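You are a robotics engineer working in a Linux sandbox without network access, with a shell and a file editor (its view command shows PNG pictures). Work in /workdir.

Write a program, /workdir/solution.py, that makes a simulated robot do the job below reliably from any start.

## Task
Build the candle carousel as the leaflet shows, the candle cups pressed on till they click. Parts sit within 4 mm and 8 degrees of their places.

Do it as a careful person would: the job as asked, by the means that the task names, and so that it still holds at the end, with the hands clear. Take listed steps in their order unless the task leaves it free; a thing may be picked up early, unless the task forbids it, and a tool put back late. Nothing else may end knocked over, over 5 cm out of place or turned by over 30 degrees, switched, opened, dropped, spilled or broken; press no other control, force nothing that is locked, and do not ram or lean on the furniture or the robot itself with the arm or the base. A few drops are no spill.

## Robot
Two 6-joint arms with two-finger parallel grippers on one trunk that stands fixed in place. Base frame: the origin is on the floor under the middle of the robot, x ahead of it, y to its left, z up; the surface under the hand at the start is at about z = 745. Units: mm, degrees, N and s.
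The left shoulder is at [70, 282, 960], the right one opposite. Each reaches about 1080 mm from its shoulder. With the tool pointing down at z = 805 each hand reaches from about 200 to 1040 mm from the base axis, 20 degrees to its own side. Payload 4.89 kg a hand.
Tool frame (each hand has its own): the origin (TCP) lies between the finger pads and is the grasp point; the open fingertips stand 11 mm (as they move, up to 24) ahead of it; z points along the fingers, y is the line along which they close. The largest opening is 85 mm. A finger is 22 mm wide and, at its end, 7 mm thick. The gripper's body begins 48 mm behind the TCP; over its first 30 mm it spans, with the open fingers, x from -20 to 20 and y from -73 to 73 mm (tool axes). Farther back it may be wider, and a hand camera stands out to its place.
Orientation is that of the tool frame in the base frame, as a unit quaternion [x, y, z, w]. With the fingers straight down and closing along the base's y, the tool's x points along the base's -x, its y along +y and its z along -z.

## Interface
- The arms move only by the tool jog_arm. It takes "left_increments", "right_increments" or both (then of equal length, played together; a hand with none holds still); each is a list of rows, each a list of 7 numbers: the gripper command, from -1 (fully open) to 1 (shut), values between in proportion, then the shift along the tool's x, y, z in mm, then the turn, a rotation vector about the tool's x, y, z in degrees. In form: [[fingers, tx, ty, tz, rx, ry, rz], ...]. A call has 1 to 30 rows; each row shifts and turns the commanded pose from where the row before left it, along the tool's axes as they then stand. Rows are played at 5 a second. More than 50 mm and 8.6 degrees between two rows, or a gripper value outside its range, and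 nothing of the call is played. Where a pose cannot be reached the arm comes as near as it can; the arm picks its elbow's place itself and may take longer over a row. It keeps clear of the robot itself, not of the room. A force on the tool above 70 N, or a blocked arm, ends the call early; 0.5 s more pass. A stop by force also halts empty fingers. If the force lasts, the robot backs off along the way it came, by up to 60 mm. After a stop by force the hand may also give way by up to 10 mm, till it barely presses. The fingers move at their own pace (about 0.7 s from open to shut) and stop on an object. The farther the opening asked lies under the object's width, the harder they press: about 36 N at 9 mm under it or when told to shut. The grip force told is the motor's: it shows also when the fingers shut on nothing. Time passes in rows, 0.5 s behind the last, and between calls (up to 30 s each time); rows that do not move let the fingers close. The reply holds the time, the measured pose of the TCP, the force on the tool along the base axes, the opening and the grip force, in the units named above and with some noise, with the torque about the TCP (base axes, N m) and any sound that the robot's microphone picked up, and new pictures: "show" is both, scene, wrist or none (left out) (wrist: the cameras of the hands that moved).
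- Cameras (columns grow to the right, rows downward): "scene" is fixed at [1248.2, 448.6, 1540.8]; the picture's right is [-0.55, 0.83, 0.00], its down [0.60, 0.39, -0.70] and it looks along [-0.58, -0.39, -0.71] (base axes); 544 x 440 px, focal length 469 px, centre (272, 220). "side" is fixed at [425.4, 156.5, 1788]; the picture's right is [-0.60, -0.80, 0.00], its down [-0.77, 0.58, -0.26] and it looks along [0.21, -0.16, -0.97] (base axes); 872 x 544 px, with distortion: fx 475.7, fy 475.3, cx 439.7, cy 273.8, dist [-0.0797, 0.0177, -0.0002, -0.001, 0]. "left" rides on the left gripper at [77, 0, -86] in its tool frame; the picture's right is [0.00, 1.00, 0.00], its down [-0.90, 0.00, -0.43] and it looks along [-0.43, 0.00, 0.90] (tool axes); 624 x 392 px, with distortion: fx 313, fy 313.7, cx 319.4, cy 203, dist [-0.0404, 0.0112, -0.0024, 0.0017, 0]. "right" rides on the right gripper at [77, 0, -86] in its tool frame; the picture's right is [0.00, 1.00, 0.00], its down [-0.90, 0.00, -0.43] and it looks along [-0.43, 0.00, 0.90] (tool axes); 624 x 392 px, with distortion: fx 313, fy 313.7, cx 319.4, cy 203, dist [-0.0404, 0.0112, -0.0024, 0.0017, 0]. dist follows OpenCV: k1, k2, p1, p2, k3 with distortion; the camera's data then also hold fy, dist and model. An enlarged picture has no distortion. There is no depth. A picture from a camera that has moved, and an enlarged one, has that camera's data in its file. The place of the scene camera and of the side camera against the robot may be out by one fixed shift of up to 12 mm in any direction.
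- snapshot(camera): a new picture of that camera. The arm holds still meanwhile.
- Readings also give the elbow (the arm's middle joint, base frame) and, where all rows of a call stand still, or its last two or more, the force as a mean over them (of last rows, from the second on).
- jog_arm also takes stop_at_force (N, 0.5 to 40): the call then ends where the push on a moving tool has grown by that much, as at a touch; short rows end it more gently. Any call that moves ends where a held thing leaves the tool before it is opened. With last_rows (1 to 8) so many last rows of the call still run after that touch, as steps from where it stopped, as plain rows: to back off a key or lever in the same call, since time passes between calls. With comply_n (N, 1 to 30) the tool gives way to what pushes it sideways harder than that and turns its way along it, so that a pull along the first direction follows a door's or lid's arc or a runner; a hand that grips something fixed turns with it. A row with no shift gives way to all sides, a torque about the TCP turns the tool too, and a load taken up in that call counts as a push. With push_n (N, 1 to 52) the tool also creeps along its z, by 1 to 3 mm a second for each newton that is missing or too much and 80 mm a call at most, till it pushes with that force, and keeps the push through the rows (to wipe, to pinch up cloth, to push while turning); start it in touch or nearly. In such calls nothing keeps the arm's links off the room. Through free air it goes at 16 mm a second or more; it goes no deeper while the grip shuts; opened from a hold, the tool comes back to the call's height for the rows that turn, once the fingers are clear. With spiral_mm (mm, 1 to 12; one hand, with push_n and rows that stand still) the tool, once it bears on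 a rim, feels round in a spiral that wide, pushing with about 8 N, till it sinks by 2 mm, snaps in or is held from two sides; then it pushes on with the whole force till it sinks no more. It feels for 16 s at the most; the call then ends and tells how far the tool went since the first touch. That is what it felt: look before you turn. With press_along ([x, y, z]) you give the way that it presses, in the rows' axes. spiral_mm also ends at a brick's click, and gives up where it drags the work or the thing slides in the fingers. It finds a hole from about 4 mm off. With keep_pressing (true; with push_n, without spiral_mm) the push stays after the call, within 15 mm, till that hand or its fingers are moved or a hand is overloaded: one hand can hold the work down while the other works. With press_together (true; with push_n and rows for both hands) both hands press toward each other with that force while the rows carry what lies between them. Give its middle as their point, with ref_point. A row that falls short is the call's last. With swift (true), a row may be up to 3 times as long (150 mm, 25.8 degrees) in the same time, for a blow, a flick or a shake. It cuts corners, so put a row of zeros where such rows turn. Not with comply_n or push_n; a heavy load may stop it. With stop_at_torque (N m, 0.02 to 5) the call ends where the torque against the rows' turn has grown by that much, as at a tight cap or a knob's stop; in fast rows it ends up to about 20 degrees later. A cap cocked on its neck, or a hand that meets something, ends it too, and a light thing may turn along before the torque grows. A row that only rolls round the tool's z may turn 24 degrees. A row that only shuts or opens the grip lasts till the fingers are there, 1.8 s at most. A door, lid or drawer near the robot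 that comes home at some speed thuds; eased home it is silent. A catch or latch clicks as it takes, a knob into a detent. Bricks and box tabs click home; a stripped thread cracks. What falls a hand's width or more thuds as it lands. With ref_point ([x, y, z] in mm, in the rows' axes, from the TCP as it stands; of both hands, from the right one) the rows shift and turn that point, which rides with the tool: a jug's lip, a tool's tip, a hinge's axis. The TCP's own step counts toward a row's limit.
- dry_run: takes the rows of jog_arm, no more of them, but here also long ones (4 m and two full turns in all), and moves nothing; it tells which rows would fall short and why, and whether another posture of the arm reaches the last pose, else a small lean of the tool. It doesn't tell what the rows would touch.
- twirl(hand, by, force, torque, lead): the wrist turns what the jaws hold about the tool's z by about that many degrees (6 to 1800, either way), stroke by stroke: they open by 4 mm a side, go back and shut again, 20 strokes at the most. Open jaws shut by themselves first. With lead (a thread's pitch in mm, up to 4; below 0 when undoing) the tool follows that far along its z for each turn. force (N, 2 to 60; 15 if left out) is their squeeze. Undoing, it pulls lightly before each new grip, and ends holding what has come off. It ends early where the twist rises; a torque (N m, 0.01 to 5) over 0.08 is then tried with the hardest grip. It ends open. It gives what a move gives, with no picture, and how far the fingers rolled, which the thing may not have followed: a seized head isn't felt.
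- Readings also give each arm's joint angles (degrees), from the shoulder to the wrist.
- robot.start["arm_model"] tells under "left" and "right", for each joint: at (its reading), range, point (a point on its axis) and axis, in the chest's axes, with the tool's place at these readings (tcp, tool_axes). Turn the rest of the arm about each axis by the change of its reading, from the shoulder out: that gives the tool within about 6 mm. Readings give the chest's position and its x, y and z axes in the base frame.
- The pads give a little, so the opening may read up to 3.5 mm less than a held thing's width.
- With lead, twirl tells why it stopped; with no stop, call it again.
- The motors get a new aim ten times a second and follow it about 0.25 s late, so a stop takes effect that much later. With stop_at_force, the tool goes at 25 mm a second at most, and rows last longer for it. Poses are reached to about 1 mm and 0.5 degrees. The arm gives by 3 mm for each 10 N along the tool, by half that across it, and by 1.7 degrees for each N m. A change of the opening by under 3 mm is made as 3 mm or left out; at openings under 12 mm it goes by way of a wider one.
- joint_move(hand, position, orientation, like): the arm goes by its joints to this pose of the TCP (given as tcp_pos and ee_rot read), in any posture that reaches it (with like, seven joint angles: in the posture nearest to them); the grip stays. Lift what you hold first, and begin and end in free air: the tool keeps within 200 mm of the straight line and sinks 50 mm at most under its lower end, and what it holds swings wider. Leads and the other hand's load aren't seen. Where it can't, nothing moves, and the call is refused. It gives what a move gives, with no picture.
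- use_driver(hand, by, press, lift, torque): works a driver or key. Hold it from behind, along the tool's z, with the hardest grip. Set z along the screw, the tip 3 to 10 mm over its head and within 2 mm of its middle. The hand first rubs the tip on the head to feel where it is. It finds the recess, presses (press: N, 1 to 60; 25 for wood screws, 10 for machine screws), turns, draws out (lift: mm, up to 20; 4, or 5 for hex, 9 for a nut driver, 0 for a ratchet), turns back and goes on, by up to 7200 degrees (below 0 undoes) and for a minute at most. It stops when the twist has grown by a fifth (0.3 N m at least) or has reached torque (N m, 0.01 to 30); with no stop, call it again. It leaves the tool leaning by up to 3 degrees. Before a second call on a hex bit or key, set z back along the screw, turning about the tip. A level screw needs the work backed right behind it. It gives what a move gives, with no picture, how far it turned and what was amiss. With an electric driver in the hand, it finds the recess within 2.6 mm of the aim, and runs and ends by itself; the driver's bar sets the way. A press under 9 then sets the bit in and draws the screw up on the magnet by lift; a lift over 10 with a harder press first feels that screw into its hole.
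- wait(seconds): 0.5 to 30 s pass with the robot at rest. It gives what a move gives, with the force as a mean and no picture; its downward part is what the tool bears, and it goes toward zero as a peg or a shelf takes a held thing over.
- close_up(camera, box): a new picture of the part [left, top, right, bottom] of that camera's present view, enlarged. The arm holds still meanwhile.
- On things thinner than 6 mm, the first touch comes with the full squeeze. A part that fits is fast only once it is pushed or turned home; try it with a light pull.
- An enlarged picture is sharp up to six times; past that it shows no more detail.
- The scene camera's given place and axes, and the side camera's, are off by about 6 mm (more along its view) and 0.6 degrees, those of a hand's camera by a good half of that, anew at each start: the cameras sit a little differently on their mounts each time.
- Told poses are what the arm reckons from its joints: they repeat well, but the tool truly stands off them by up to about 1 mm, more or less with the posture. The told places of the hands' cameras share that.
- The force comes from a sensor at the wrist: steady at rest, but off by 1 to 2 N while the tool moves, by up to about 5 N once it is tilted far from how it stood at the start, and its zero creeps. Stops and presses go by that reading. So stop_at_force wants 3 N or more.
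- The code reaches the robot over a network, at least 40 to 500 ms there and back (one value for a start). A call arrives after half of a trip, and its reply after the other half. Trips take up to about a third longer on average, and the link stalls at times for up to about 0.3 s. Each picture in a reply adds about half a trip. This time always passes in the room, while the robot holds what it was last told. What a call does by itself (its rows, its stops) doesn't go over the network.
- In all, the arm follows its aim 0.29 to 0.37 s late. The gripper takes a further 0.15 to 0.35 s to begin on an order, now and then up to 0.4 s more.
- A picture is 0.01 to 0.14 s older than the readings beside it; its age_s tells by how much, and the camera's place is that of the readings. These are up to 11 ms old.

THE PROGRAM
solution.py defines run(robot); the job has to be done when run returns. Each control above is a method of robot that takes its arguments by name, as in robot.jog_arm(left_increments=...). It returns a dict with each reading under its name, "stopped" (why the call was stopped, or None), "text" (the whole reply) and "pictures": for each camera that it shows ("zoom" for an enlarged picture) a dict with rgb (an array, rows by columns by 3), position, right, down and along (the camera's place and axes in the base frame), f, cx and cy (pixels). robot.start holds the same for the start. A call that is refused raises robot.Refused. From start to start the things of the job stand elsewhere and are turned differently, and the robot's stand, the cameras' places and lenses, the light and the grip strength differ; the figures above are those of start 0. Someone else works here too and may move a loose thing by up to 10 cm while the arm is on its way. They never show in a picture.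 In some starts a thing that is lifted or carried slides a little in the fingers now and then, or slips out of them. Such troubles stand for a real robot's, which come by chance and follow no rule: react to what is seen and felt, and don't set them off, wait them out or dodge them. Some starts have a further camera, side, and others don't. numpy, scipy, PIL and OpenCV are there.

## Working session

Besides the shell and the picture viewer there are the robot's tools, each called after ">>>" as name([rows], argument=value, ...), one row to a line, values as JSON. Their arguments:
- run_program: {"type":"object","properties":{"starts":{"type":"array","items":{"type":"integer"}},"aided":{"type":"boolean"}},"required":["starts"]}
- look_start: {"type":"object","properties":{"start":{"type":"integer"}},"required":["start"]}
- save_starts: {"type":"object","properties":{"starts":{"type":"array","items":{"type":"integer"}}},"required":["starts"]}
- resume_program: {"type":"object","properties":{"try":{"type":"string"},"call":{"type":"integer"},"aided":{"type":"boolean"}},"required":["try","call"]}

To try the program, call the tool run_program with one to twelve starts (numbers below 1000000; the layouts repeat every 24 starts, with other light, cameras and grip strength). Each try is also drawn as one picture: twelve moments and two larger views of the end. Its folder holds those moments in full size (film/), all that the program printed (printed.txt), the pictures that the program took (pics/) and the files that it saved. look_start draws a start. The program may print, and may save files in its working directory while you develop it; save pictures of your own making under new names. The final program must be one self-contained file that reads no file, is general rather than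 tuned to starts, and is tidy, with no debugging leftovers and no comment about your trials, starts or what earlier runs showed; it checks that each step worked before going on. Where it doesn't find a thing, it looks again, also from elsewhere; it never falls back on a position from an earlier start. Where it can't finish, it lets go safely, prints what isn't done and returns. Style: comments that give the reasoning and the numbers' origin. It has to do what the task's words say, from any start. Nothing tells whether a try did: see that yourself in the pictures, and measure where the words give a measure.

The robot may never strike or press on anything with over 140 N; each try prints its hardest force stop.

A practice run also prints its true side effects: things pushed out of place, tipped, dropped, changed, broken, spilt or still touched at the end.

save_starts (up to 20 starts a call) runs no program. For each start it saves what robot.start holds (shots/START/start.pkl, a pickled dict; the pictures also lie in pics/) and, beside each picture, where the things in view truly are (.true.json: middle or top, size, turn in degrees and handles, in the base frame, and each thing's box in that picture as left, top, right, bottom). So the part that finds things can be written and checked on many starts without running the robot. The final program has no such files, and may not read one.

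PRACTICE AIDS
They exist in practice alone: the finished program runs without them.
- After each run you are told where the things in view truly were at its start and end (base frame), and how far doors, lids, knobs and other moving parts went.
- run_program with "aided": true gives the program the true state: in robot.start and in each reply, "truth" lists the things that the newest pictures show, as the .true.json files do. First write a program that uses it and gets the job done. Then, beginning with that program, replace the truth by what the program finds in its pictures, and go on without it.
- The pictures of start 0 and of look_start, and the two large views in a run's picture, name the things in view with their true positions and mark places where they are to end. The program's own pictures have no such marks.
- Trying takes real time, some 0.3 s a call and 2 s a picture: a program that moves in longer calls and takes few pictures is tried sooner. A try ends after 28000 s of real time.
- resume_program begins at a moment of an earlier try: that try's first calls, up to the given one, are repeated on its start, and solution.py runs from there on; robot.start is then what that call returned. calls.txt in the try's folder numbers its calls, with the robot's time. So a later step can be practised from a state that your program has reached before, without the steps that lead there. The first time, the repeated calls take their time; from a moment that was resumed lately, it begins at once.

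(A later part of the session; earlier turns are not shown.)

```bash
cd /workdir && cat src/d_vision.py src/e_arm.py
```

```text
# ---------------------------------------------------------------------------------------------
# Pictures, and fitting a shape to the edges in them.
# ---------------------------------------------------------------------------------------------

def sample(image, uv):
    """The image at any array of (column, row) places; zero outside."""
    flat = uv.reshape(-1, 2).astype(np.float32)
    count = len(flat)
    flat = np.vstack([flat, np.zeros((256 - count % 256, 2), np.float32)]).reshape(-1, 256, 2)
    values = cv2.remap(image, flat, None, cv2.INTER_LINEAR)
    return values.reshape(-1, *image.shape[2:])[:count].reshape(*uv.shape[:-1], *image.shape[2:])


def tones(rgb):
    """Lightness, red against green and blue against green, as logarithms: shade changes only the first."""
    r, g, b = cv2.split(np.log(rgb.astype(np.float32) + 12))
    return cv2.merge([(r + g + b) / 3, r - g, b - g])


def hidden(points, eye, blockers):
    """Which points have one of these shapes, each at its pose, between them and the eye."""
    rays = unit(points - eye)
    covered = np.zeros(len(points), bool)
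    for shape, t in blockers:
        middle = move(t, shape.middle) - eye
        near = ~covered & (middle @ middle - (rays @ middle) ** 2 < (shape.radius + 1) ** 2)
        if near.any():
            back = inv(t)
            covered[near] = shape.hides(move(back, points[near]), move(back, eye), 0.5)
    return covered


class View:
    """An enlarged (so undistorted) picture. The camera's pose has x to the right, y down and z ahead."""

    def __init__(self, picture, mount=np.eye(4)):
        axes = np.column_stack([picture["right"], picture["down"], picture["along"]])
        self.told = pose(Rotation.from_matrix(axes).as_matrix(), picture["position"])
        self.camera = self.told @ mount
        self.f, self.centre = picture["f"], np.array([picture["cx"], picture["cy"]])
        self.rgb = picture["rgb"]
        self.size = np.array(self.rgb.shape[1::-1])
        self.tool, self.blockers = None, []  # for a hand camera: the tool's pose, and the fingers with their load
        self.tint = np.zeros(3)  # the mat's tones, as this camera gives them
        self.slopes = {}

    @property
    def eye(self):
        return self.camera[:3, 3]

    def project(self, points):
        q = (points - self.eye) @ self.camera[:3, :3]
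        return self.centre + self.f * q[..., :2] / np.maximum(q[..., 2:], 1e-3)

    def rays(self, uv):
        xy = (uv - self.centre) / self.f
        return np.concatenate([xy, np.ones_like(xy[..., :1])], -1) @ self.camera[:3, :3].T

    def at_height(self, uv, z):
        rays = self.rays(np.asarray(uv, float))
        return self.eye + rays * ((z - self.eye[2]) / rays[..., 2:])

    def scale(self, point):
        """Pixels for each mm at that point."""
        return self.f / max(np.dot(point - self.eye, self.camera[:3, 2]), 1.0)

    def sees(self, points, blockers=()):
        """Which points lie in the picture with nothing known in front of them."""
        uv = self.project(points)
        seen = np.all((uv > 2) & (uv < self.size - 3), 1)
        seen[seen] = ~hidden(points[seen], self.eye, [*self.blockers, *blockers])
        return seen

    def slope(self, level):
        """Gradients by column and by row, at a blur of about 2 ** level pixels.

        Lightness counts for less than hue, which plays down shadows and the mat's grid. A step
        of 1 in a tone gives a peak of about 1 at every level.
        """
        if level not in self.slopes:
            image = self.rgb.astype(np.float32)
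            for _ in range(level):
                image = cv2.pyrDown(image)
            image = tones(cv2.GaussianBlur(image, (0, 0), 1.0)) * np.float32([0.8, 1.2, 1.2])
            self.slopes[level] = [cv2.Sobel(image, -1, dx, 1 - dx, scale=0.42) for dx in (1, 0)]
        return self.slopes[level]

    def edge_strength(self, uv, normals, level):
        """From 0 to 1: how clear an edge runs across these normals at these places."""
        gx, gy = (sample(g, uv / 2 ** level) for g in self.slope(level))
        nx, ny = normals[..., :1], normals[..., 1:]
        strength = np.maximum(norm(gx * nx + gy * ny) - 1.2 * norm(gy * nx - gx * ny), 0)
        return strength / (strength + 0.1)


def visible_edges(shape, t, view, blockers=()):
    """The edges that a view shows of a shape at pose t, as rows (point, tangent), and their weights."""
    eye = move(inv(t), view.eye)
    points, tangents, weights = shape.showing(eye)
    index = np.flatnonzero(view.sees(move(t, points), blockers))
    index = index[::len(index) // 800 + 1]
    index = index[~shape.hides(points[index], eye)]
    return np.c_[points, tangents][index], weights[index]


def match_edges(edges, t, view, reach):
    """Looks up to `reach` mm to both sides of each edge for the nearest clear edge in the picture.

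    Gives the points, the direction in space in which each was looked for, how far off the edge
    was found (mm) and how clear it is (0 to 1).
    """
    points, tangents = move(t, edges[:, :3]), edges[:, 3:6] @ t[:3, :3].T
    across = unit(np.cross(points - view.eye, tangents))
    uv = view.project(points)
    run = unit(view.project(points + 0.1 * tangents) - uv)
    normals = run[:, ::-1] * [1, -1]
    rate = np.sum((view.project(points + across) - uv) * normals, 1)
    normals, rate = normals * np.sign(rate)[:, None], np.abs(rate) + 1e-6
    span = max(reach * np.median(rate), 3.0)
    level = int(np.clip(np.log2(span / 6), 0, 3))
    steps = np.linspace(-span, span, 25)
    strength = view.edge_strength(uv[:, None] + steps[:, None] * normals[:, None], normals[:, None], level)
    before, here, after = strength[:, :-2], strength[:, 1:-1], strength[:, 2:]
    merit = np.where((here >= before) & (here > after), here, 0) * np.exp(-2 * (steps[1:-1] / span) ** 2)
    rows, best = np.arange(len(uv)), merit.argmax(1)
    a, b, c = before[rows, best], here[rows, best], after[rows, best]
    found = steps[best + 1] + span / 12 * np.clip(0.5 * (c - a) / np.maximum(2 * b - a - c, 1e-6), -0.5, 0.5)
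    return points, across, found / rate, np.where(merit[rows, best] > 0, b, 0)


def edge_terms(edges, weights, t, view, reach, pivot):
    """One view's normal equations for a shift of the shape and a turn about the pivot.

    The errors of neighbouring edge points go together, so a view counts as 25 separate
    measurements at most, each good to 0.15 mm or 0.7 pixels, or less in the coarse rounds.
    """
    if len(edges) < 6:
        return np.zeros((6, 6)), np.zeros(6)
    points, across, miss, clear = match_edges(edges, t, view, reach)
    noise = max(0.15, 0.7 / view.scale(pivot))
    w = weights * clear ** 2 / (1 + (miss / max(reach / 3, noise)) ** 2)
    w *= min(25 / weights.sum(), 0.3) / max(noise, reach / 8) ** 2
    rows = np.c_[across, np.cross(points - pivot, across)]
    return rows.T @ (rows * w[:, None]), rows.T @ (w * miss)


def belief(shifts, turns, axes=np.eye(4)):
    """The information matrix of a pose that is known to so many mm along, and degrees about, some axes."""
    rot = np.kron(np.eye(2), axes[:3, :3])
    spread = np.r_[np.broadcast_to(shifts, 3), np.radians(np.broadcast_to(turns, 3))]
    return rot @ np.diag(spread ** -2.0) @ rot.T


def fit(shape, guess, views, prior, reach=3.0, blockers=(), pivot=None, start=None):
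    """The pose that lays a shape's edges on those in the views; prior tells how sure the guess is."""
    pivot = shape.middle if pivot is None else pivot
    t = guess if start is None else start
    while True:
        showing = [visible_edges(shape, t, view, blockers) for view in views]
        for _ in range(3):
            point = move(t, pivot)
            info, pull = prior.copy(), prior @ offset(guess, t, pivot)
            for view, (edges, weights) in zip(views, showing):
                h, g = edge_terms(edges, weights, t, view, reach, point)
                info, pull = info + h, pull + g
            t = nudged(t, np.linalg.solve(info, pull), point)
        if reach < 0.7:
            return t
        reach *= 0.6


def support(shape, t, views, blockers=(), slack=0.5):
    """From 0 to 1: how much of a shape's visible edges the views confirm, to within `slack` mm."""
    total = confirmed = 0.0
    for view in views:
        edges, weights = visible_edges(shape, t, view, blockers)
        if len(edges) >= 6:
            within = max(slack, 1.2 / view.scale(move(t, shape.middle)))
            _, _, miss, clear = match_edges(edges, t, view, 2 * within)
            confirmed += np.sum(weights * np.minimum(clear / 0.6, 1) * np.exp(-(miss / within) ** 4))
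            total += weights.sum()
    return confirmed / max(total, 10.0)


# ---------------------------------------------------------------------------------------------
# One arm with its gripper and camera.
# ---------------------------------------------------------------------------------------------

BALL = 45.0  # the radius of the balls that stand for the arm's links


class Kinematics:
    """One arm's joint angles for tool poses, in closed form, from the robot's own arm model.

    The arm swings about an upright axis; shoulder, elbow and first wrist joint work in one
    upright plane; the last two wrist axes cross in the wrist's centre. Only the posture that the
    arm starts in (elbow up, wrist not flipped) is used.
    """

    def __init__(self, model, chest):
        joints = [0, 1, 3, 4, 5, 6]
        self.at = np.array(model["at"])[joints]
        self.limits = np.array(model["range"])[joints]
        p = move(chest, np.array(model["point"])[joints])
        a = np.array(model["axis"])[joints] @ chest[:3, :3].T
        tool = chest @ pose(np.array(model["tool_axes"]).T, model["tcp"])
        wrist = p[5] + np.dot(p[4] - p[5], a[5]) * a[5]
        self.shoulder = np.array([p[0, 0], p[0, 1], p[1, 2]])
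        self.hand = norm(tool[:3, 3] - wrist)
        self.aside = np.dot(wrist - p[0], a[1])
        self.upper = norm(np.cross(p[2] - p[1], a[1]))
        self.fore = norm(np.cross(p[3] - p[2], a[1]))
        self.link = abs(np.dot(wrist - p[3], a[4]))
        self.signs = np.array([np.sign(a[0, 2]), 1, 1, 1, np.sign(np.dot(a[4], np.cross(a[1], Z))),
                               -np.sign(np.dot(a[5], tool[:3, 2]))])
        self.zero = np.zeros(6)
        self.zero = self.at - self.solve(tool[None])[0][0]

    def solve(self, tools):
        """Joint angles (nan where out of reach) and the centres of balls that cover forearm and wrist."""
        z, x = tools[:, :3, 2], tools[:, :3, 0]
        wrist = tools[:, :3, 3] - self.hand * z
        v = wrist - self.shoulder
        v[norm(v[:, :2]) < 260] = np.nan  # Nearer than this, the arm has to swing too fast to follow.
        with np.errstate(invalid="ignore"):
            azimuth = heading(v) - np.degrees(np.arcsin(self.aside / norm(v[:, :2])))
            out, side = ring(1, azimuth), ring(1, azimuth + 90)
            link = unit(np.cross(z, side))
            joint = wrist - self.link * link
            r, h = np.sum((joint - self.shoulder) * out, 1), joint[:, 2] - self.shoulder[2]
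            bend = np.arccos((r * r + h * h - self.upper ** 2 - self.fore ** 2) / (2 * self.upper * self.fore))
        lean = np.arctan2(r, h) - np.arctan2(self.fore * np.sin(bend), self.upper + self.fore * np.cos(bend))
        pitch = np.arctan2(link[:, 2], np.sum(link * out, 1))
        yaw = np.arcsin(np.clip(np.sum(z * side, 1), -1, 1))
        roll = np.arctan2(np.sum(np.cross(link, x) * z, 1), -np.sum(link * x, 1))
        q = np.column_stack([azimuth, np.degrees([lean, bend, lean + bend + pitch, yaw, roll]).T])
        q = q * self.signs + self.zero
        q[:, 5] = wrap(q[:, 5])
        # The forearm runs beside the wrist; the wrist's motor housing stands out to 187 mm on that side.
        outer = -np.sign(self.aside) * side
        elbow = self.shoulder + self.upper * (np.sin(lean)[:, None] * out + np.cos(lean)[:, None] * Z) + 8 * outer
        housing = joint + (187 - BALL) * outer
        balls = [elbow + k * (housing - elbow) for k in np.linspace(0, 1, 7)]
        balls += [joint + 70 * outer, joint - 15 * link, wrist - 50 * link, wrist - 15 * z, wrist + 40 * z]
        return q, np.stack(balls, 1)

    def usable(self, q):
        """Inside the joints' ranges, with the elbow not quite stretched and the wrist not folded."""
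        with np.errstate(invalid="ignore"):
            return (np.all((q > self.limits[:, 0] + 3) & (q < self.limits[:, 1] - 3), 1) & (q[:, 2] > 12)
                    & (q[:, 3] > 5) & (np.abs(q[:, 4] - 90) < 72))

    def glide(self, a, b):
        """A straight move in small steps, without a. The last joint turns evenly, so it stays in its range."""
        first, last = self.solve(np.array([a, b]))[0][:, 5]
        turning = abs(last - first) + angle_between(a[:3, 2], b[:3, 2])
        run = b[:3, 3] - a[:3, 3]
        count = int(np.ceil(max(norm(run) / 13, np.nan_to_num(turning) / 3.5, 1)))
        parts = np.arange(1, count + 1) / count
        path = np.array([pose((swing(a[:3, 2], a[:3, 2] + k * (b[:3, 2] - a[:3, 2])) @ a)[:3, :3], a[:3, 3] + k * run)
                         for k in parts])
        rolls = self.signs[5] * (self.solve(path)[0][:, 5] - first - parts * (last - first))
        return [t @ turn(Z, roll) for t, roll in zip(path, np.nan_to_num(rolls))]


DOWN = pose(np.diag([-1.0, 1.0, -1.0]))  # fingers down, the camera on the robot's side
# The hand camera in the tool's frame, as the robot's description gives it.
CAMERA = pose(np.column_stack([Y, np.cross(unit([-0.431, 0, 0.902]), Y), unit([-0.431, 0, 0.902])]), [77, 0, -86])


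def between(a, b, step=40.0, angle=8.0):
    """The poses of a straight, evenly turning move from a to b, without a."""
    spin = rotvec(b[:3, :3] @ a[:3, :3].T)
    run = b[:3, 3] - a[:3, 3]
    n = int(max(1, np.ceil(norm(run) / step), np.ceil(np.degrees(norm(spin)) / angle)))
    return [pose(cv2.Rodrigues(spin * k / n)[0] @ a[:3, :3], a[:3, 3] + run * k / n) for k in range(1, n + 1)]


def thinned(start, path):
    """As few of a path's poses as keep each row within 45 mm and 8.3 degrees (the robot allows 50 and 8.6)."""
    rows = [start]
    for here, ahead in zip(path, path[1:]):
        step = offset(ahead, rows[-1])
        if norm(step[:3]) > 45 or np.degrees(norm(step[3:])) > 8.3:
            rows += between(rows[-1], here, 45, 8.3)
    return rows[1:] + between(rows[-1], path[-1], 45, 8.3)


def leaning(azimuth, tilt, yaw):
    """The tool pointing down, turned by `yaw` and then tipped by `tilt` toward a compass direction."""
    return turn(ring(1, azimuth - 90), tilt) @ turn(Z, yaw) @ DOWN


def zoom_box(camera, lens, points, margin=1.15):
    """The part of a camera's picture that holds these points; at least a sixth, which is still sharp."""
    q = move(inv(camera), points)
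    uv = [lens["cx"], lens["cy"]] + lens["f"] * q[:, :2] / np.maximum(q[:, 2:], 1)
    size = np.array(lens["rgb"].shape[1::-1], float)
    low, high = np.clip(uv.min(0), 0, size), np.clip(uv.max(0), 0, size)
    half = size / 2 * np.clip(np.max(margin * (high - low) / size), 1 / 6, 1)
    middle = np.clip((low + high) / 2, half, size - half)
    return [int(round(v)) for v in (*(middle - half), *(middle + half))]


class Arm:
    def __init__(self, robot, name):
        self.robot, self.name = robot, name
        start = robot.start
        chest = pose(np.array(start["chest axes"]).T, start["chest position"])
        self.kin = Kinematics(start["arm_model"][name], chest)
        self.lens = start["pictures"][name]
        self.mount = np.eye(4)  # how the camera truly sits, against how it is told to
        self.read(start)
        self.aim, self.doubt = self.at, np.ones(2)
        self.asked = self.opening
        self.held = None  # the thing in the fingers, and its pose in the tool's frame

    def read(self, reply):
        def value(key):
            return np.array(reply[f"{self.name}_{key}"], float)
        self.at = pose(Rotation.from_quat(value("ee_rot")).as_matrix(), value("tcp_pos"))
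        self.force = value("force")
        self.opening = float(value("grip_width"))
        self.squeeze = float(value("grasp_force"))
        self.stopped = reply.get("stopped")
        self.text = reply.get("text", "")

    def jog(self, path, opening=None, **options):
        """Plays a list of tool poses, one to a row. Tells whether the tool got to the end."""
        if opening is not None:
            self.asked = opening
        grip = float(np.clip(1 - self.asked / 42.5, -1, 1))
        for first in range(0, len(path), 30):
            poses = [self.aim, *path[first:first + 30]]
            steps = [inv(a) @ b for a, b in zip(poses, poses[1:])]
            rows = [[grip, *s[:3, 3].tolist(), *np.degrees(rotvec(s)).tolist()] for s in steps]
            self.read(self.robot.jog_arm(**{f"{self.name}_increments": rows}, **options))
            self.track(poses[0], poses[-1])
            if self.stopped or norm(offset(self.at, poses[-1])[:3]) > 8:
                return False
        return True

    def track(self, begun, sent):
        """Keeps the pose that the robot is commanded to, from which the next rows count.

        The arm settles up to 0.5 mm and 0.25 degrees off that pose, so each reading is only
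        averaged in. After a touch the robot keeps to the rows' line; after any other stop it starts
        anew from the measured pose.
        """
        run = sent[:3, 3] - begun[:3, 3]
        if self.stopped and "row's line" in self.text:
            sent = shift(np.dot(self.at[:3, 3] - sent[:3, 3], unit(run)) * unit(run)) @ sent
        elif self.stopped or "out of reach" in self.text:
            self.aim, self.doubt = self.at, np.array([0.3, 0.3])
            return
        # Variances in units of a reading's own. A doubt about the axes grows into one about the place.
        self.doubt += [0.05 + self.doubt[1] * (norm(run) / 100) ** 2, 0.02]
        gain = self.doubt / (self.doubt + 1)
        self.aim, self.doubt = nudged(sent, offset(self.at, sent) * np.repeat(gain, 3), sent[:3, 3]), gain

    def go(self, goal, step=40.0, **options):
        return self.jog(between(self.aim, goal, step), **options)

    def grip(self, opening):
        """Opens or shuts the fingers and waits for them."""
        self.jog([self.aim] * 3, opening)

    def camera(self, tool):
        return tool @ CAMERA @ self.mount

    def look(self, points=None):
        """A picture of these points, or of all that the camera sees."""
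        width, height = self.lens["rgb"].shape[1::-1]
        area = [0, 0, width, height] if points is None else zoom_box(self.camera(self.at), self.lens, points)
        picture = self.robot.close_up(camera=self.name, box=area)["pictures"]["zoom"]
        view = View(picture, self.mount)
        view.tool = view.told @ inv(CAMERA)  # told with more digits than the tool's own reading
        view.blockers = [(fingers(round(self.opening)), view.tool)]
        return view
```

```bash
cd /workdir && cat src/f_room.py src/g_layout.py src/h_find.py
```

```text
# ---------------------------------------------------------------------------------------------
# What is where, and how an arm gets about between it.
# ---------------------------------------------------------------------------------------------

MARGIN = 10.0  # free space round the hand on its travels; it cuts corners a little


class Thing:
    """A part or a fixture. A part in the carousel has a parent, and rides with it."""

    def __init__(self, kind, shape, t, parent=None):
        self.kind, self.shape, self.pose, self.parent = kind, shape, t, parent

    @property
    def centre(self):
        return move(self.pose, self.shape.middle)

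    def rides_on(self, other):
        return self.parent is not None and (self.parent is other or self.parent.rides_on(other))


class Room:
    def __init__(self, arms, mat):
        self.arms = arms
        self.parts = []
        # Until they have been looked at, the leaflet may be anywhere behind the mat, and the 140 mm spindle anywhere.
        self.leaflet = box("white", (160, 600), (-500, 500), (-10, 330), 100).placed(mat)
        self.clutter = 160.0
        self.lay_out(mat)

    def lay_out(self, mat):
        self.mat = mat
        self.fixtures = [Thing("fixture", shape, mat @ t) for shape, t in FIXTURES]
        self.ground = (MAT + TABLE).placed(mat)
        self.walls = WALLS.placed(mat)

    def things(self, *but):
        return [thing for thing in self.fixtures + self.parts if thing not in but]

    def blockers(self, *but):
        return [(thing.shape, thing.pose) for thing in self.things(*but)]

    def set_pose(self, thing, t):
        change = t @ inv(thing.pose)
        for other in self.parts:
            if other is thing or other.rides_on(thing):
                other.pose = change @ other.pose

    def floor(self, points):
        """The height of the mat or the table under each point."""
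        local = move(inv(self.mat), points)
        on_mat = np.all(np.abs(local[..., :2]) <= MAT.high[:2], -1)
        return self.mat[2, 3] - MAT_THICKNESS * ~on_mat

    def within_reach(self, arm, tools):
        """Quick test of many tool poses: the arm gets there without its links touching walls or table."""
        q, balls = arm.kin.solve(tools)
        good = arm.kin.usable(q)
        for shape in (self.walls, self.ground, self.leaflet):
            good[good] = shape.nearest(balls[good], 2 * BALL) > BALL + MARGIN
        return good

    def above_clutter(self, tools, opening, held=None):
        """Whether hand and load pass over any loose part, even one that has been moved since it was seen."""
        points = gripper(round(opening)).corners
        if held:
            points = np.vstack([points, move(held[1], held[0].shape.corners)])
        return (points @ tools[:, 2, :3].T + tools[:, 2, 3]).min(0) >= self.mat[2, 3] + self.clutter

    def gaps(self, arm, tools, opening, held=None, skip=(), touching=()):
        """The free space round arm, hand and load at each tool pose, up to 15 mm; -99 if out of reach.

        Things in `skip` don't count at all; the load may touch those in `touching`, and the ground.
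        """
        cap = 15.0
        gaps = np.full(len(tools), -99.0)
        good = self.within_reach(arm, tools)
        if not good.any():
            return gaps
        tools = tools[good]
        hand = gripper(round(opening))
        outline = move_each(tools, hand.points[::3])
        balls = arm.kin.solve(tools)[1]
        found = [shape.nearest(np.concatenate([outline, move_each(tools, hand.corners)], 1), cap)
                 for shape in (self.ground, self.walls, self.leaflet)]
        if held:
            found.append(self.leaflet.nearest(move_each(tools @ held[1], held[0].shape.corners), cap))
        for other in self.arms:
            if other is not arm:
                theirs = np.vstack([other.kin.solve(other.at[None])[1][0], move(other.at, hand.corners)])
                mine = np.concatenate([balls, move_each(tools, hand.corners)], 1)
                found.append(norm(mine[:, :, None] - theirs).min((1, 2)) - 2 * BALL - MARGIN)
        back = np.linalg.inv(tools)
        for thing in self.things(*skip):
            if held and thing is held[0]:
                continue
            size, centre = thing.shape.radius + cap, thing.centre
            if norm(balls - centre).min() < size + BALL:
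                found.append(thing.shape.nearest(move(inv(thing.pose), balls), cap + BALL) - BALL)
            bodies = [(hand, back)]
            if held and thing not in touching:
                bodies.append((held[0].shape, inv(held[1]) @ back))
            for body, frames in bodies:
                near = body.nearest(move_each(frames, centre[None]), size) < size
                if near.any():
                    found.append(np.full(len(tools), cap))
                    found[-1][near] = body.nearest(move_each(frames[near] @ thing.pose, thing.shape.points), cap)
        gaps[good] = np.min(found, 0)
        return gaps

    def shaft(self, arm, tool, opening, held=None, touching=(), least=0.0):
        """The way straight up from a tool pose into free air, at least `least` mm long.

        Gives its length and the tightest gap in it; where there is no way, the gap is below zero.
        """
        heights = np.r_[0, 4, np.arange(10, 200, 12)]
        tools = np.array([shift(h * Z) @ tool for h in heights])
        high = self.above_clutter(tools, opening, held) & (heights >= least)
        tightest = np.inf
        for first, last in ((0, 1), (1, 8), (8, 12), (12, len(heights))):
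            gaps = self.gaps(arm, tools[first:last], opening, held, touching=touching)
            for k, gap in enumerate(gaps, first):
                tightest = min(tightest, gap)
                if tightest < 0:
                    return heights[k], tightest
                if high[k] and gap >= MARGIN and (not touching or self.gaps(arm, tools[k:k + 1], opening, held) >= MARGIN):
                    return heights[k], tightest
        return heights[-1], -1.0

    def route(self, arm, goal, opening):
        """Rows that take the tool through free air to the goal, as low as may be; None if there is no way."""
        def via(t, height, pull):
            inward = unit((arm.kin.shoulder - t[:3, 3]) * [1, 1, 0])
            return shift((height - t[2, 3]) * Z + pull * inward) @ t

        start = arm.aim
        ends = self.gaps(arm, np.array([start, goal]), opening, arm.held)
        if ends[1] < 0:
            return None
        top = max(start[2, 3], goal[2, 3])
        ways = [[]] + [[via(start, top + lift, pull), via(goal, top + lift, pull)]
                       for lift, pull in ((0, 0), (30, 0), (70, 0), (30, 60), (120, 0), (70, 60), (120, 70),
                                          (180, 60), (70, 200), (180, 200), (260, 200))]
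        for way in ways:
            stops = [start, *way, goal]
            legs = [(a, arm.kin.glide(a, b)) for a, b in zip(stops, stops[1:]) if norm(offset(a, b)) > 1e-3]
            if not legs:
                return [goal]
            path = np.array([t for _, leg in legs for t in leg])
            free = self.within_reach(arm, path) & self.above_clutter(path, opening, arm.held)
            gaps = self.gaps(arm, path, opening, arm.held) if free[len(path) // 2:-1].all() else np.full(len(path), -99.0)
            # From a tight start the first leg need only get no tighter.
            easing = np.cumprod(gaps < MARGIN - 1).astype(bool) & (gaps >= ends[0] - 1)
            rising = np.cumprod(~free).astype(bool) & (norm(path[:, :2, 3] - start[:2, 3]) < 30)
            if np.all((free | rising | ~free[-1]) & ((gaps >= min(MARGIN - 1, ends[1] - 1)) | easing)) and gaps[-1] >= 0:
                return [t for a, leg in legs for t in thinned(a, leg)]
        return None

    def outlooks(self, arm, points, turns, count, opening, but=(), distances=(150, 190, 240, 300, 380)):
        """Up to `count` tool poses from which the hand camera sees these points well, from different sides.

        turns: the tool's orientations to choose from, the favourite first.
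        but: the things that the points belong to.
        """
        centre = (points.min(0) + points.max(0)) / 2
        lens, camera = arm.lens, CAMERA @ arm.mount
        rays = unit(corners(np.linspace(-0.6, 0.6, 5), np.linspace(-0.45, 0.45, 5), [1]))
        spots = move(camera, np.concatenate([d * rays for d in distances]))
        tools = np.array([pose(r[:3, :3], centre - r[:3, :3] @ spot) for r in turns for spot in spots])
        merit = -np.repeat(np.minimum(np.arange(len(turns)), 1) * 0.5, len(spots))
        good = self.above_clutter(tools, opening, arm.held) & self.within_reach(arm, tools)
        tools, merit = tools[good], merit[good]
        if not len(tools):
            return []
        local = move_each(np.linalg.inv(tools), points).reshape(-1, 3)
        q = move(inv(camera), local)
        seen = np.all(np.abs(q[:, :2]) < q[:, 2:] * np.array(lens["rgb"].shape[1::-1]) * 0.46 / lens["f"], 1)
        for shape, t in [(fingers(round(opening)), np.eye(4))] + ([(arm.held[0].shape, arm.held[1])] if arm.held else []):
            seen[seen] = ~shape.hides(move(inv(t), local[seen]), move(inv(t), camera[:3, 3]), 2)
        eyes = (tools @ camera)[:, :3, 3]
        seen = seen.reshape(len(tools), -1)
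        merit += 2 * seen.mean(1) - norm(eyes - centre) / 400
        merit[seen.mean(1) < 0.4] = -np.inf
        chosen, checked = [], set()
        for _ in range(60):
            apart = np.min([np.full(len(eyes), 35.0)] + [angle_between(eyes - centre, eyes[k] - centre) for k in chosen], 0)
            total = np.where(apart > 10, merit + apart / 35, -np.inf)
            k = int(total.argmax())
            if len(chosen) == count or total[k] == -np.inf:
                break
            if k in checked:
                chosen.append(k)
                continue
            checked.add(k)
            if self.gaps(arm, tools[k:k + 1], opening, arm.held)[0] < MARGIN:
                merit[k] = -np.inf
            else:
                others = self.blockers(*but, *(arm.held[:1] if arm.held else ()))
                merit[k] -= 2 * np.mean(seen[k] & hidden(points, eyes[k], others))
        return [tools[k] for k in chosen]


# ---------------------------------------------------------------------------------------------
# Finding the mat and the leaflet, and how a hand camera truly sits.
# ---------------------------------------------------------------------------------------------

def whole_view(picture):
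    """A view from a camera's whole picture, with the lens distortion taken out."""
    if picture.get("dist") is None:
        return View(picture)
    lens, plain = (np.array([[picture["f"], 0, picture["cx"]], [0, fy, picture["cy"]], [0, 0, 1]])
                   for fy in (picture.get("fy", picture["f"]), picture["f"]))
    return View({**picture, "rgb": cv2.undistort(picture["rgb"], lens, np.array(picture["dist"]), None, plain)})


def find_mat(views):
    """The mat's pose to about 10 mm, or None: a teal oblong with the base near its middle, in a plan of the room."""
    cell, height = 8.0, TABLE_HEIGHT + MAT_THICKNESS
    plan = np.array(corners(np.arange(-300, 1600, cell), np.arange(-1300, 1300, cell), [height]))
    teal = np.zeros(len(plan), bool)
    for view in views:
        light, red, blue = sample(tones(cv2.blur(view.rgb, (3, 3))), view.project(plan)).T
        teal |= view.sees(plan) & (red < -0.12) & (np.abs(blue) < -0.45 * red) & (light < 5.05)
    plan = plan.reshape(len(np.unique(plan[:, 0])), -1, 3)
    steps = np.arange(-62, 63) * cell
    best, found = 0.25 * np.prod(2 * MAT.high[:2] / cell), None
    for yaw in np.arange(-90, 90, 1.5):
        local = move(turn(Z, -yaw), corners(steps, steps, [0]))
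        outside = np.max(np.abs(local[:, :2]) - MAT.high[:2], 1)
        wanted = np.where((outside < 0) & (norm(local - BASE_ON_MAT[:3, 3]) > BASE.high[0]), 1.0, -1.0) * (outside < 40)
        score = cv2.filter2D(teal.reshape(plan.shape[:2]).astype(np.float32), -1, wanted.reshape(len(steps), -1),
                             borderType=cv2.BORDER_CONSTANT)
        if score.max() > best:
            best, found = score.max(), shift(plan.reshape(-1, 3)[score.argmax()]) @ turn(Z, yaw)
    return found


def fit_mount(base, views):
    """How a hand camera sits on its mount, and where the base is, from views of the base.

    The base stands still while the hand turns about it, so only the true mount agrees with all views.
    """
    guess, prior, mount = base, belief((15, 15, 3), (0.1, 0.1, 5)), np.eye(4)
    for reach in (18, 14, 10, 7, 5, 5, 3, 3, 2, 2, 1.2, 1.2, 0.7, 0.7, 0.5):
        info, pull = np.zeros((12, 12)), np.zeros(12)
        info[:6, :6], info[6:, 6:] = prior, belief(4, 0.5)
        pull[:6], pull[6:] = prior @ offset(guess, base), info[6:, 6:] @ offset(np.eye(4), mount)
        for view in views:
            pivot, rot = base[:3, 3], view.camera[:3, :3]
            h, g = edge_terms(*visible_edges(BASE, base, view), base, view, reach, pivot)
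            # Moving the camera looks the same as moving the base the other way.
            effect = np.block([[rot, -skew(pivot - view.eye) @ rot], [np.zeros((3, 3)), rot]])
            rows = np.hstack([np.eye(6), -effect])
            info, pull = info + rows.T @ h @ rows, pull + rows.T @ g
        step = np.linalg.solve(info, pull)
        base = nudged(base, step[:6], base[:3, 3])
        mount = mount @ nudged(np.eye(4), step[6:], np.zeros(3))
        for view in views:
            view.camera = view.told @ mount
    return mount, base


def stereo_points(a, b):
    """Where the features that two views share lie in space."""
    sift = cv2.SIFT_create(contrastThreshold=0.02)
    (spots_a, looks_a), (spots_b, looks_b) = (sift.detectAndCompute(cv2.cvtColor(v.rgb, cv2.COLOR_RGB2GRAY), None)
                                              for v in (a, b))
    if min(len(spots_a), len(spots_b)) < 2:
        return np.zeros((0, 3))
    pairs = np.array([(spots_a[m.queryIdx].pt, spots_b[m.trainIdx].pt)
                      for m, second in cv2.BFMatcher().knnMatch(looks_a, looks_b, k=2)
                      if m.distance < 0.8 * second.distance]).reshape(-1, 2, 2)
    u, v = a.rays(pairs[:, 0]), b.rays(pairs[:, 1])
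    square = np.cross(u, v)
    depth = np.sum(np.cross(b.eye - a.eye, v) * square, 1) / np.maximum(norm(square) ** 2, 1e-9)
    meet = np.abs(unit(square) @ (b.eye - a.eye)) < 1.5
    return (a.eye + depth[:, None] * u)[meet & (depth > 0)]


def find_leaflet(views, mat):
    """The room that the leaflet and its easel take up, or None. Its print gives points on its plane."""
    points = move(inv(mat), np.vstack([np.zeros((0, 3))] + [stereo_points(*two) for two in itertools.combinations(views, 2)]))
    points = points[np.all((points > [140, -450, 15]) & (points < [550, 450, 300]), 1)]
    if len(points) < 60:
        return None
    a, b, c = points[np.random.default_rng(0).integers(len(points), size=(3, 200))]
    normals = unit(np.cross(b - a, c - a))
    flat = (np.abs(normals @ points.T - np.sum(normals * a, 1, keepdims=True)) < 3) & (np.abs(normals[:, 2:] - 0.5) < 0.3)
    points = points[flat[flat.sum(1).argmax()]]
    if len(points) < 50:
        return None
    middle = points.mean(0)
    normal = np.linalg.svd(points - middle, full_matrices=False)[2][2]
    side = unit(np.cross(Z, normal))
    up = np.cross(normal, side) * np.sign(np.cross(normal, side)[2])
    foot = middle - up * (middle[2] + MAT_THICKNESS) / up[2]
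    # The sheet is 420 mm wide and reaches 305 mm up the slope; the print ends 10 mm short of its sides.
    first, last = np.percentile((points - foot) @ side, [0.5, 99.5])
    ends = (min(last + 10 - 420, first - 10), max(first - 10 + 420, last + 10))
    section = [0 * Z, 305 * up, 200 * unit(up * [1, 1, 0])]
    return hull("white", [foot + end * side + p for end in ends for p in section], 50).placed(mat)


# ---------------------------------------------------------------------------------------------
# Finding loose parts: colour proposes, edges decide.
# ---------------------------------------------------------------------------------------------

# Each paint's tones less the mat's, and their spread over light and shade, as measured on the parts.
# Taking off the mat's tones takes off the camera's brightness and colour cast.
PAINTS = {"teal": ((0, 0, 0), (0.35, 0.04, 0.04)),
          "white": ((0.58, 0.295, 0.012), (0.28, 0.03, 0.032)),
          "beige": ((0.55, 0.34, -0.075), (0.4, 0.035, 0.03)),
          "brass": ((-0.05, 0.43, -0.65), (0.6, 0.2, 0.19)),
          "brown": ((-0.05, 0.5, -0.125), (0.3, 0.055, 0.06)),
          "wood": ((-0.05, 0.44, -0.22), (0.45, 0.075, 0.05)),
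          "green": ((-0.32, -0.085, -0.205), (0.25, 0.05, 0.04)),
          "red": ((-0.4, 1.1, 0), (0.4, 0.24, 0.06))}  # Steel mirrors the mat and has no colour to go by.
TELLING_PAINT = {"cup": "brass", "spindle": "brass", "turntable": "white", "tree": "green", "candle": "red",
                 "hub": "brown", "vane": "beige", "finial": "brass"}

# The ways in which each part comes to rest. A vane looks nearly the same upside down, which is told apart
# from close by; it lies on its blade, leans on something, or stands on the end of its block.
ON_END = turn(Y, -90)
RESTS = {kind: [turn(Y, tilt) for tilt in tilts] for kind, tilts in
         {"cup": (0, 97, -97, 180), "spindle": (0, 92.7), "turntable": (0,), "tree": (0, 95, -95),
          "candle": (0, 90, -90), "hub": (0,), "finial": (0, 92, -92)}.items()}
RESTS["vane"] = [turn(X, -27), turn(X, 33), turn(Y, -11) @ turn(X, 90), ON_END]


def mat_tint(views, mat, blockers):
    """The mat's tones in the pictures of one camera."""
    points = move(mat, MAT.skin[MAT.skin[:, 5] > 0.9, :3])
    return np.median(np.vstack([sample(tones(view.rgb), view.project(points[view.sees(points, blockers)]))
                                for view in views]), 0)


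class Evidence:
    """For one view: how much more each pixel looks like a paint than like what is known to be there."""

    def __init__(self, view, room, known):
        self.view, self.maps = view, {}
        self.tones = tones(cv2.pyrDown(view.rgb)) - view.tint.astype(np.float32)
        rows, columns = (np.arange(0, n, 2) for n in self.tones.shape[:2])
        uv = 2.0 * np.stack(np.meshgrid(columns, rows), -1).reshape(-1, 2) + 1
        floor = view.at_height(uv, room.mat[2, 3] - MAT_THICKNESS)

        def mask(inside):
            """Enlarged to the size of the tones, and grown a little, as no outline is exact."""
            grown = cv2.dilate(inside.reshape(len(rows), -1).astype(np.uint8), np.ones((3, 3)))
            return np.kron(grown, np.ones((2, 2), np.float32))[:len(self.tones), :self.tones.shape[1]]

        local = move(inv(room.mat), floor)
        on_mat = hidden(floor, view.eye, [(MAT, room.mat)])
        beyond = np.any((local < TABLE.low) | (local > TABLE.high), 1, where=[True, True, False]) | (view.rays(uv)[:, 2] > 0)
        self.counts = 1 - mask(hidden(floor, view.eye, [*view.blockers, (room.leaflet, np.eye(4))]))
        self.backdrop = np.maximum.reduce([self.likeness("teal") * mask(on_mat), self.likeness("white") * mask(~on_mat),
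                                           0.3 + 0.4 * mask(beyond)])
        for shape, t in known:
            covered = hidden(floor, view.eye, [(shape, t)])
            if covered.any():
                own = self.likeness(*set(shape.paint))
                self.backdrop = np.maximum(self.backdrop, own * mask(covered))

    def likeness(self, *paints):
        """From 0 to 1, how much each pixel looks like one of these paints."""
        misses = [np.square((self.tones - mean) / spread) @ np.ones(3, np.float32)
                  for mean, spread in np.float32([PAINTS[paint] for paint in paints if paint in PAINTS])]
        return 1 / (1 + (np.min(misses, 0) / 6) ** 2)

    def at(self, paints, points):
        """The evidence at these points, from -1 to 1, and 1 where the view can tell at all."""
        if paints not in self.maps:
            self.maps[paints] = cv2.merge([(self.likeness(*paints) - self.backdrop) * self.counts, self.counts])
        return sample(self.maps[paints], self.view.project(points) / 2)


class Sighting:
    """A part at a pose, with the share of its edges and of its colour that the views confirm."""

    def __init__(self, kind, t, edges, colour):
        self.kind, self.pose, self.edges, self.colour = kind, t, edges, colour
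        self.centre = move(t, SHAPES[kind].middle)
        self.score = edges + 0.5 * colour

    def __bool__(self):
        return bool(self.edges > 0.45 and self.score > 0.65)


def overlap(shape, t, other, other_pose, slack):
    """Whether half of one shape lies inside the other, or within `slack` mm of it."""
    if norm(move(t, shape.middle) - move(other_pose, other.middle)) > shape.radius + other.radius:
        return False
    return any(np.mean(a.distance(move(frame, b.skin[:, :3])) < slack) > 0.5
               for a, b, frame in ((shape, other, inv(t) @ other_pose), (other, shape, inv(other_pose) @ t)))


@functools.lru_cache(None)
def coloured_skin(shape):
    """Some 130 of a shape's skin points that have a colour, and its paints."""
    skin = shape.skin[np.isin(shape.paint, list(PAINTS))]
    return np.random.default_rng(0).permutation(skin)[:130], tuple(sorted(set(shape.paint)))


class Finder:
    """Looks through some views for parts; the things in `but` are not taken as known."""

    def __init__(self, room, views, but=()):
        self.room, self.views, self.known = room, views, room.blockers(*but)
        self.evidence = functools.lru_cache(None)(lambda view: Evidence(view, room, self.known))
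        self.random = np.random.default_rng(1)

    def best_views(self, point):
        near = point + np.array(corners((-12, 12), (-12, 12), (-6, 6)))
        merits = [view.sees(near).mean() ** 2 * view.scale(point) for view in self.views]
        return [self.views[k] for k in np.argsort(merits)[::-1][:4] if merits[k] > 0]

    def colour(self, shape, poses, views):
        """For each pose: the evidence for the shape's paints, summed over its picture, and its mean."""
        skin, paints = coloured_skin(shape)
        points = move_each(poses, skin[:, :3]).astype(np.float32)
        total = np.zeros((len(poses), 2))
        for view in views:
            toward = np.einsum("ij,ijk->ik", unit(view.eye - points[:, 0]), poses[:, :3, :3])
            total += (np.maximum(toward @ skin[:, 3:].T, 0)[:, None] @ self.evidence(view).at(paints, points))[:, 0]
        return total[:, 0], total[:, 0] / np.maximum(total[:, 1], 3)

    def judge(self, kind, t, views=None):
        shape = SHAPES[kind]
        views = self.best_views(move(t, shape.middle)) if views is None else views
        return Sighting(kind, t, support(shape, t, views, self.known), self.colour(shape, t[None], views)[1][0])

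    def seeds(self, paint, low, high):
        """Places where the views agree on a paint, the clearest first, in a box of the mat's frame."""
        xs, ys = np.arange(low[0], high[0], 3.0), np.arange(low[1], high[1], 3.0)
        # Parts on the table, on the mat, on a stand or the base, on the turntable and on the hub.
        heights = [z for z in (-2, 7, 16, 26, 58, 152) if low[2] <= z <= high[2]]
        points = move(self.room.mat, np.stack(np.meshgrid(xs, ys, heights, indexing="ij"), -1))
        total = sum(self.evidence(view).at((paint,), points) for view in self.views)
        # Another part's paint in front of the place gives -0.3, and is not to count against it.
        layers = (total[..., 0] + 0.3 * total[..., 1]) / np.maximum(total[..., 1], 1.6) * (points[..., 2] > self.room.floor(points))
        layers = cv2.GaussianBlur(layers.astype(np.float32), (0, 0), 1.2).reshape(layers.shape)
        strength, points = layers.ravel(), points.reshape(-1, 3)
        order = np.flatnonzero(strength > 0.36)
        order = order[np.argsort(-strength[order])]
        while len(order):
            yield points[order[0]]
            order = order[norm((points[order] - points[order[0]]) * [1, 1, 0.3]) > 14]

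    def guess(self, kind, rest, seed, views):
        """The pose near one way of resting that covers the most colour round a seed, by trial and selection."""
        shape, random = SHAPES[kind], self.random
        own = shape.skin[shape.paint == TELLING_PAINT[kind], :3]
        # Round parts are listed lying both ways, so half a turn covers them.
        count, span, firm = (700, 2 * np.pi, 0.04) if kind == "vane" else (250, np.pi, 0.2)
        poses = np.tile(rest, (count, 1, 1))
        poses[:, :3, :3] = Rotation.from_euler("z", random.uniform(0, span, (count, 1))).as_matrix() @ rest[:3, :3]
        poses[:, :3, 3] = seed - np.einsum("ijk,ik->ij", poses[:, :3, :3], own[random.integers(len(own), size=count)])
        for size in shape.radius / 40 * np.array([5, 4, 3, 0, 0, 0, 0]) + [1.5, 1.2, 1, 1.5, 1, 0.7, 0]:
            feet = move_each(poses, shape.corners[::len(shape.corners) // 60 + 1])
            gap = (feet[..., 2] - self.room.floor(feet)).min(1)
            poses[:, 2, 3] -= np.minimum(gap, 0)
            askew = angle_between(poses[:, 2, :3], rest[2, :3])
            merit = self.colour(shape, poses, views)[0]
            merit -= np.abs(merit) * (firm * (askew / 25) ** 2 + 0.002 * np.clip(gap, 0, 20))
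            poses = poses[np.tile(np.argsort(-merit)[:6], 25)]
            steps = random.normal(size=(len(poses), 6)) * size * np.r_[1, 1, 0.7, np.array([1, 1, 1.5]) / max(shape.radius, 25)]
            steps[:6] = 0
            middles = move_each(poses, shape.middle[None])[:, 0]
            poses[:, :3, :3] = Rotation.from_rotvec(steps[:, 3:]).as_matrix() @ poses[:, :3, :3]
            poses[:, :3, 3] = middles + steps[:, :3] - poses[:, :3, :3] @ shape.middle
        return poses[0]

    def refine(self, kind, t, views, reach=3.0):
        """A pose fitted to the edges. The pegs of a disc are tried all round first."""
        shape = SHAPES[kind]
        if kind == "spindle" and reach > 2:  # Its colour gives only the place of its collar.
            collar = move(t, COLLAR_TOP * Z)
            turns = [turn(Z, a) @ RESTS[kind][1] for a in np.arange(0, 360, 2.5)] if t[2, 2] < 0.7 else [np.eye(4)]
            t = max((shift(collar) @ r @ shift(-COLLAR_TOP * Z) for r in turns), key=lambda t: support(shape, t, views[:2], slack=2))
        t = fit(shape, t, views, belief(3, 8), reach, self.known)
        if kind in PEG_PERIOD:
            turns = [t @ turn(Z, a) for a in np.arange(0, PEG_PERIOD[kind], 3)]
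            t = max(turns, key=lambda t: support(shape, t, views, self.known, 1.0))
            t = fit(shape, t, views, belief(2, 3), 1.5, self.known)
        return self.judge(kind, t, views)

    def explain(self, kinds, seed):
        """Sightings of these kinds at a seed."""
        views = self.best_views(seed)
        guesses = [(kind, self.guess(kind, rest, seed, views)) for kind in kinds for rest in RESTS[kind]]
        covers = [self.colour(SHAPES[kind], t[None], views)[1][0] for kind, t in guesses]
        return [self.refine(kind, t, views) for (kind, t), cover in zip(guesses, covers) if cover > max(0.2, 0.6 * max(covers))]

    def find(self, wanted, low, high):
        """The best sightings in a box of the mat's frame; `wanted` tells how many of each kind at most."""
        seen = []
        for paint in sorted({TELLING_PAINT[kind] for kind in wanted}):
            # Cup and finial are both brass, so either is tried against the other.
            kinds = [kind for kind in KIT if TELLING_PAINT[kind] == paint and (kind in wanted or kind != "spindle")]
            fresh = (seed for seed in self.seeds(paint, low, high) if not any(
                s.edges > 0.6 and SHAPES[s.kind].distance(move(inv(s.pose), seed[None]))[0] < 9 for s in seen))
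            for seed in itertools.islice(fresh, 4 + 3 * sum(wanted.get(kind, 0) for kind in kinds)):
                seen += filter(None, self.explain(kinds, seed))
        chosen = []
        for s in sorted(seen, key=lambda s: -s.score):
            taken = [(*other, 1) for other in self.known] + [(SHAPES[c.kind], c.pose, 5) for c in chosen]
            if (sum(c.kind == s.kind for c in chosen) < wanted.get(s.kind, 0)
                    and not any(overlap(SHAPES[s.kind], s.pose, *other) for other in taken)):
                chosen.append(s)
        return chosen
```

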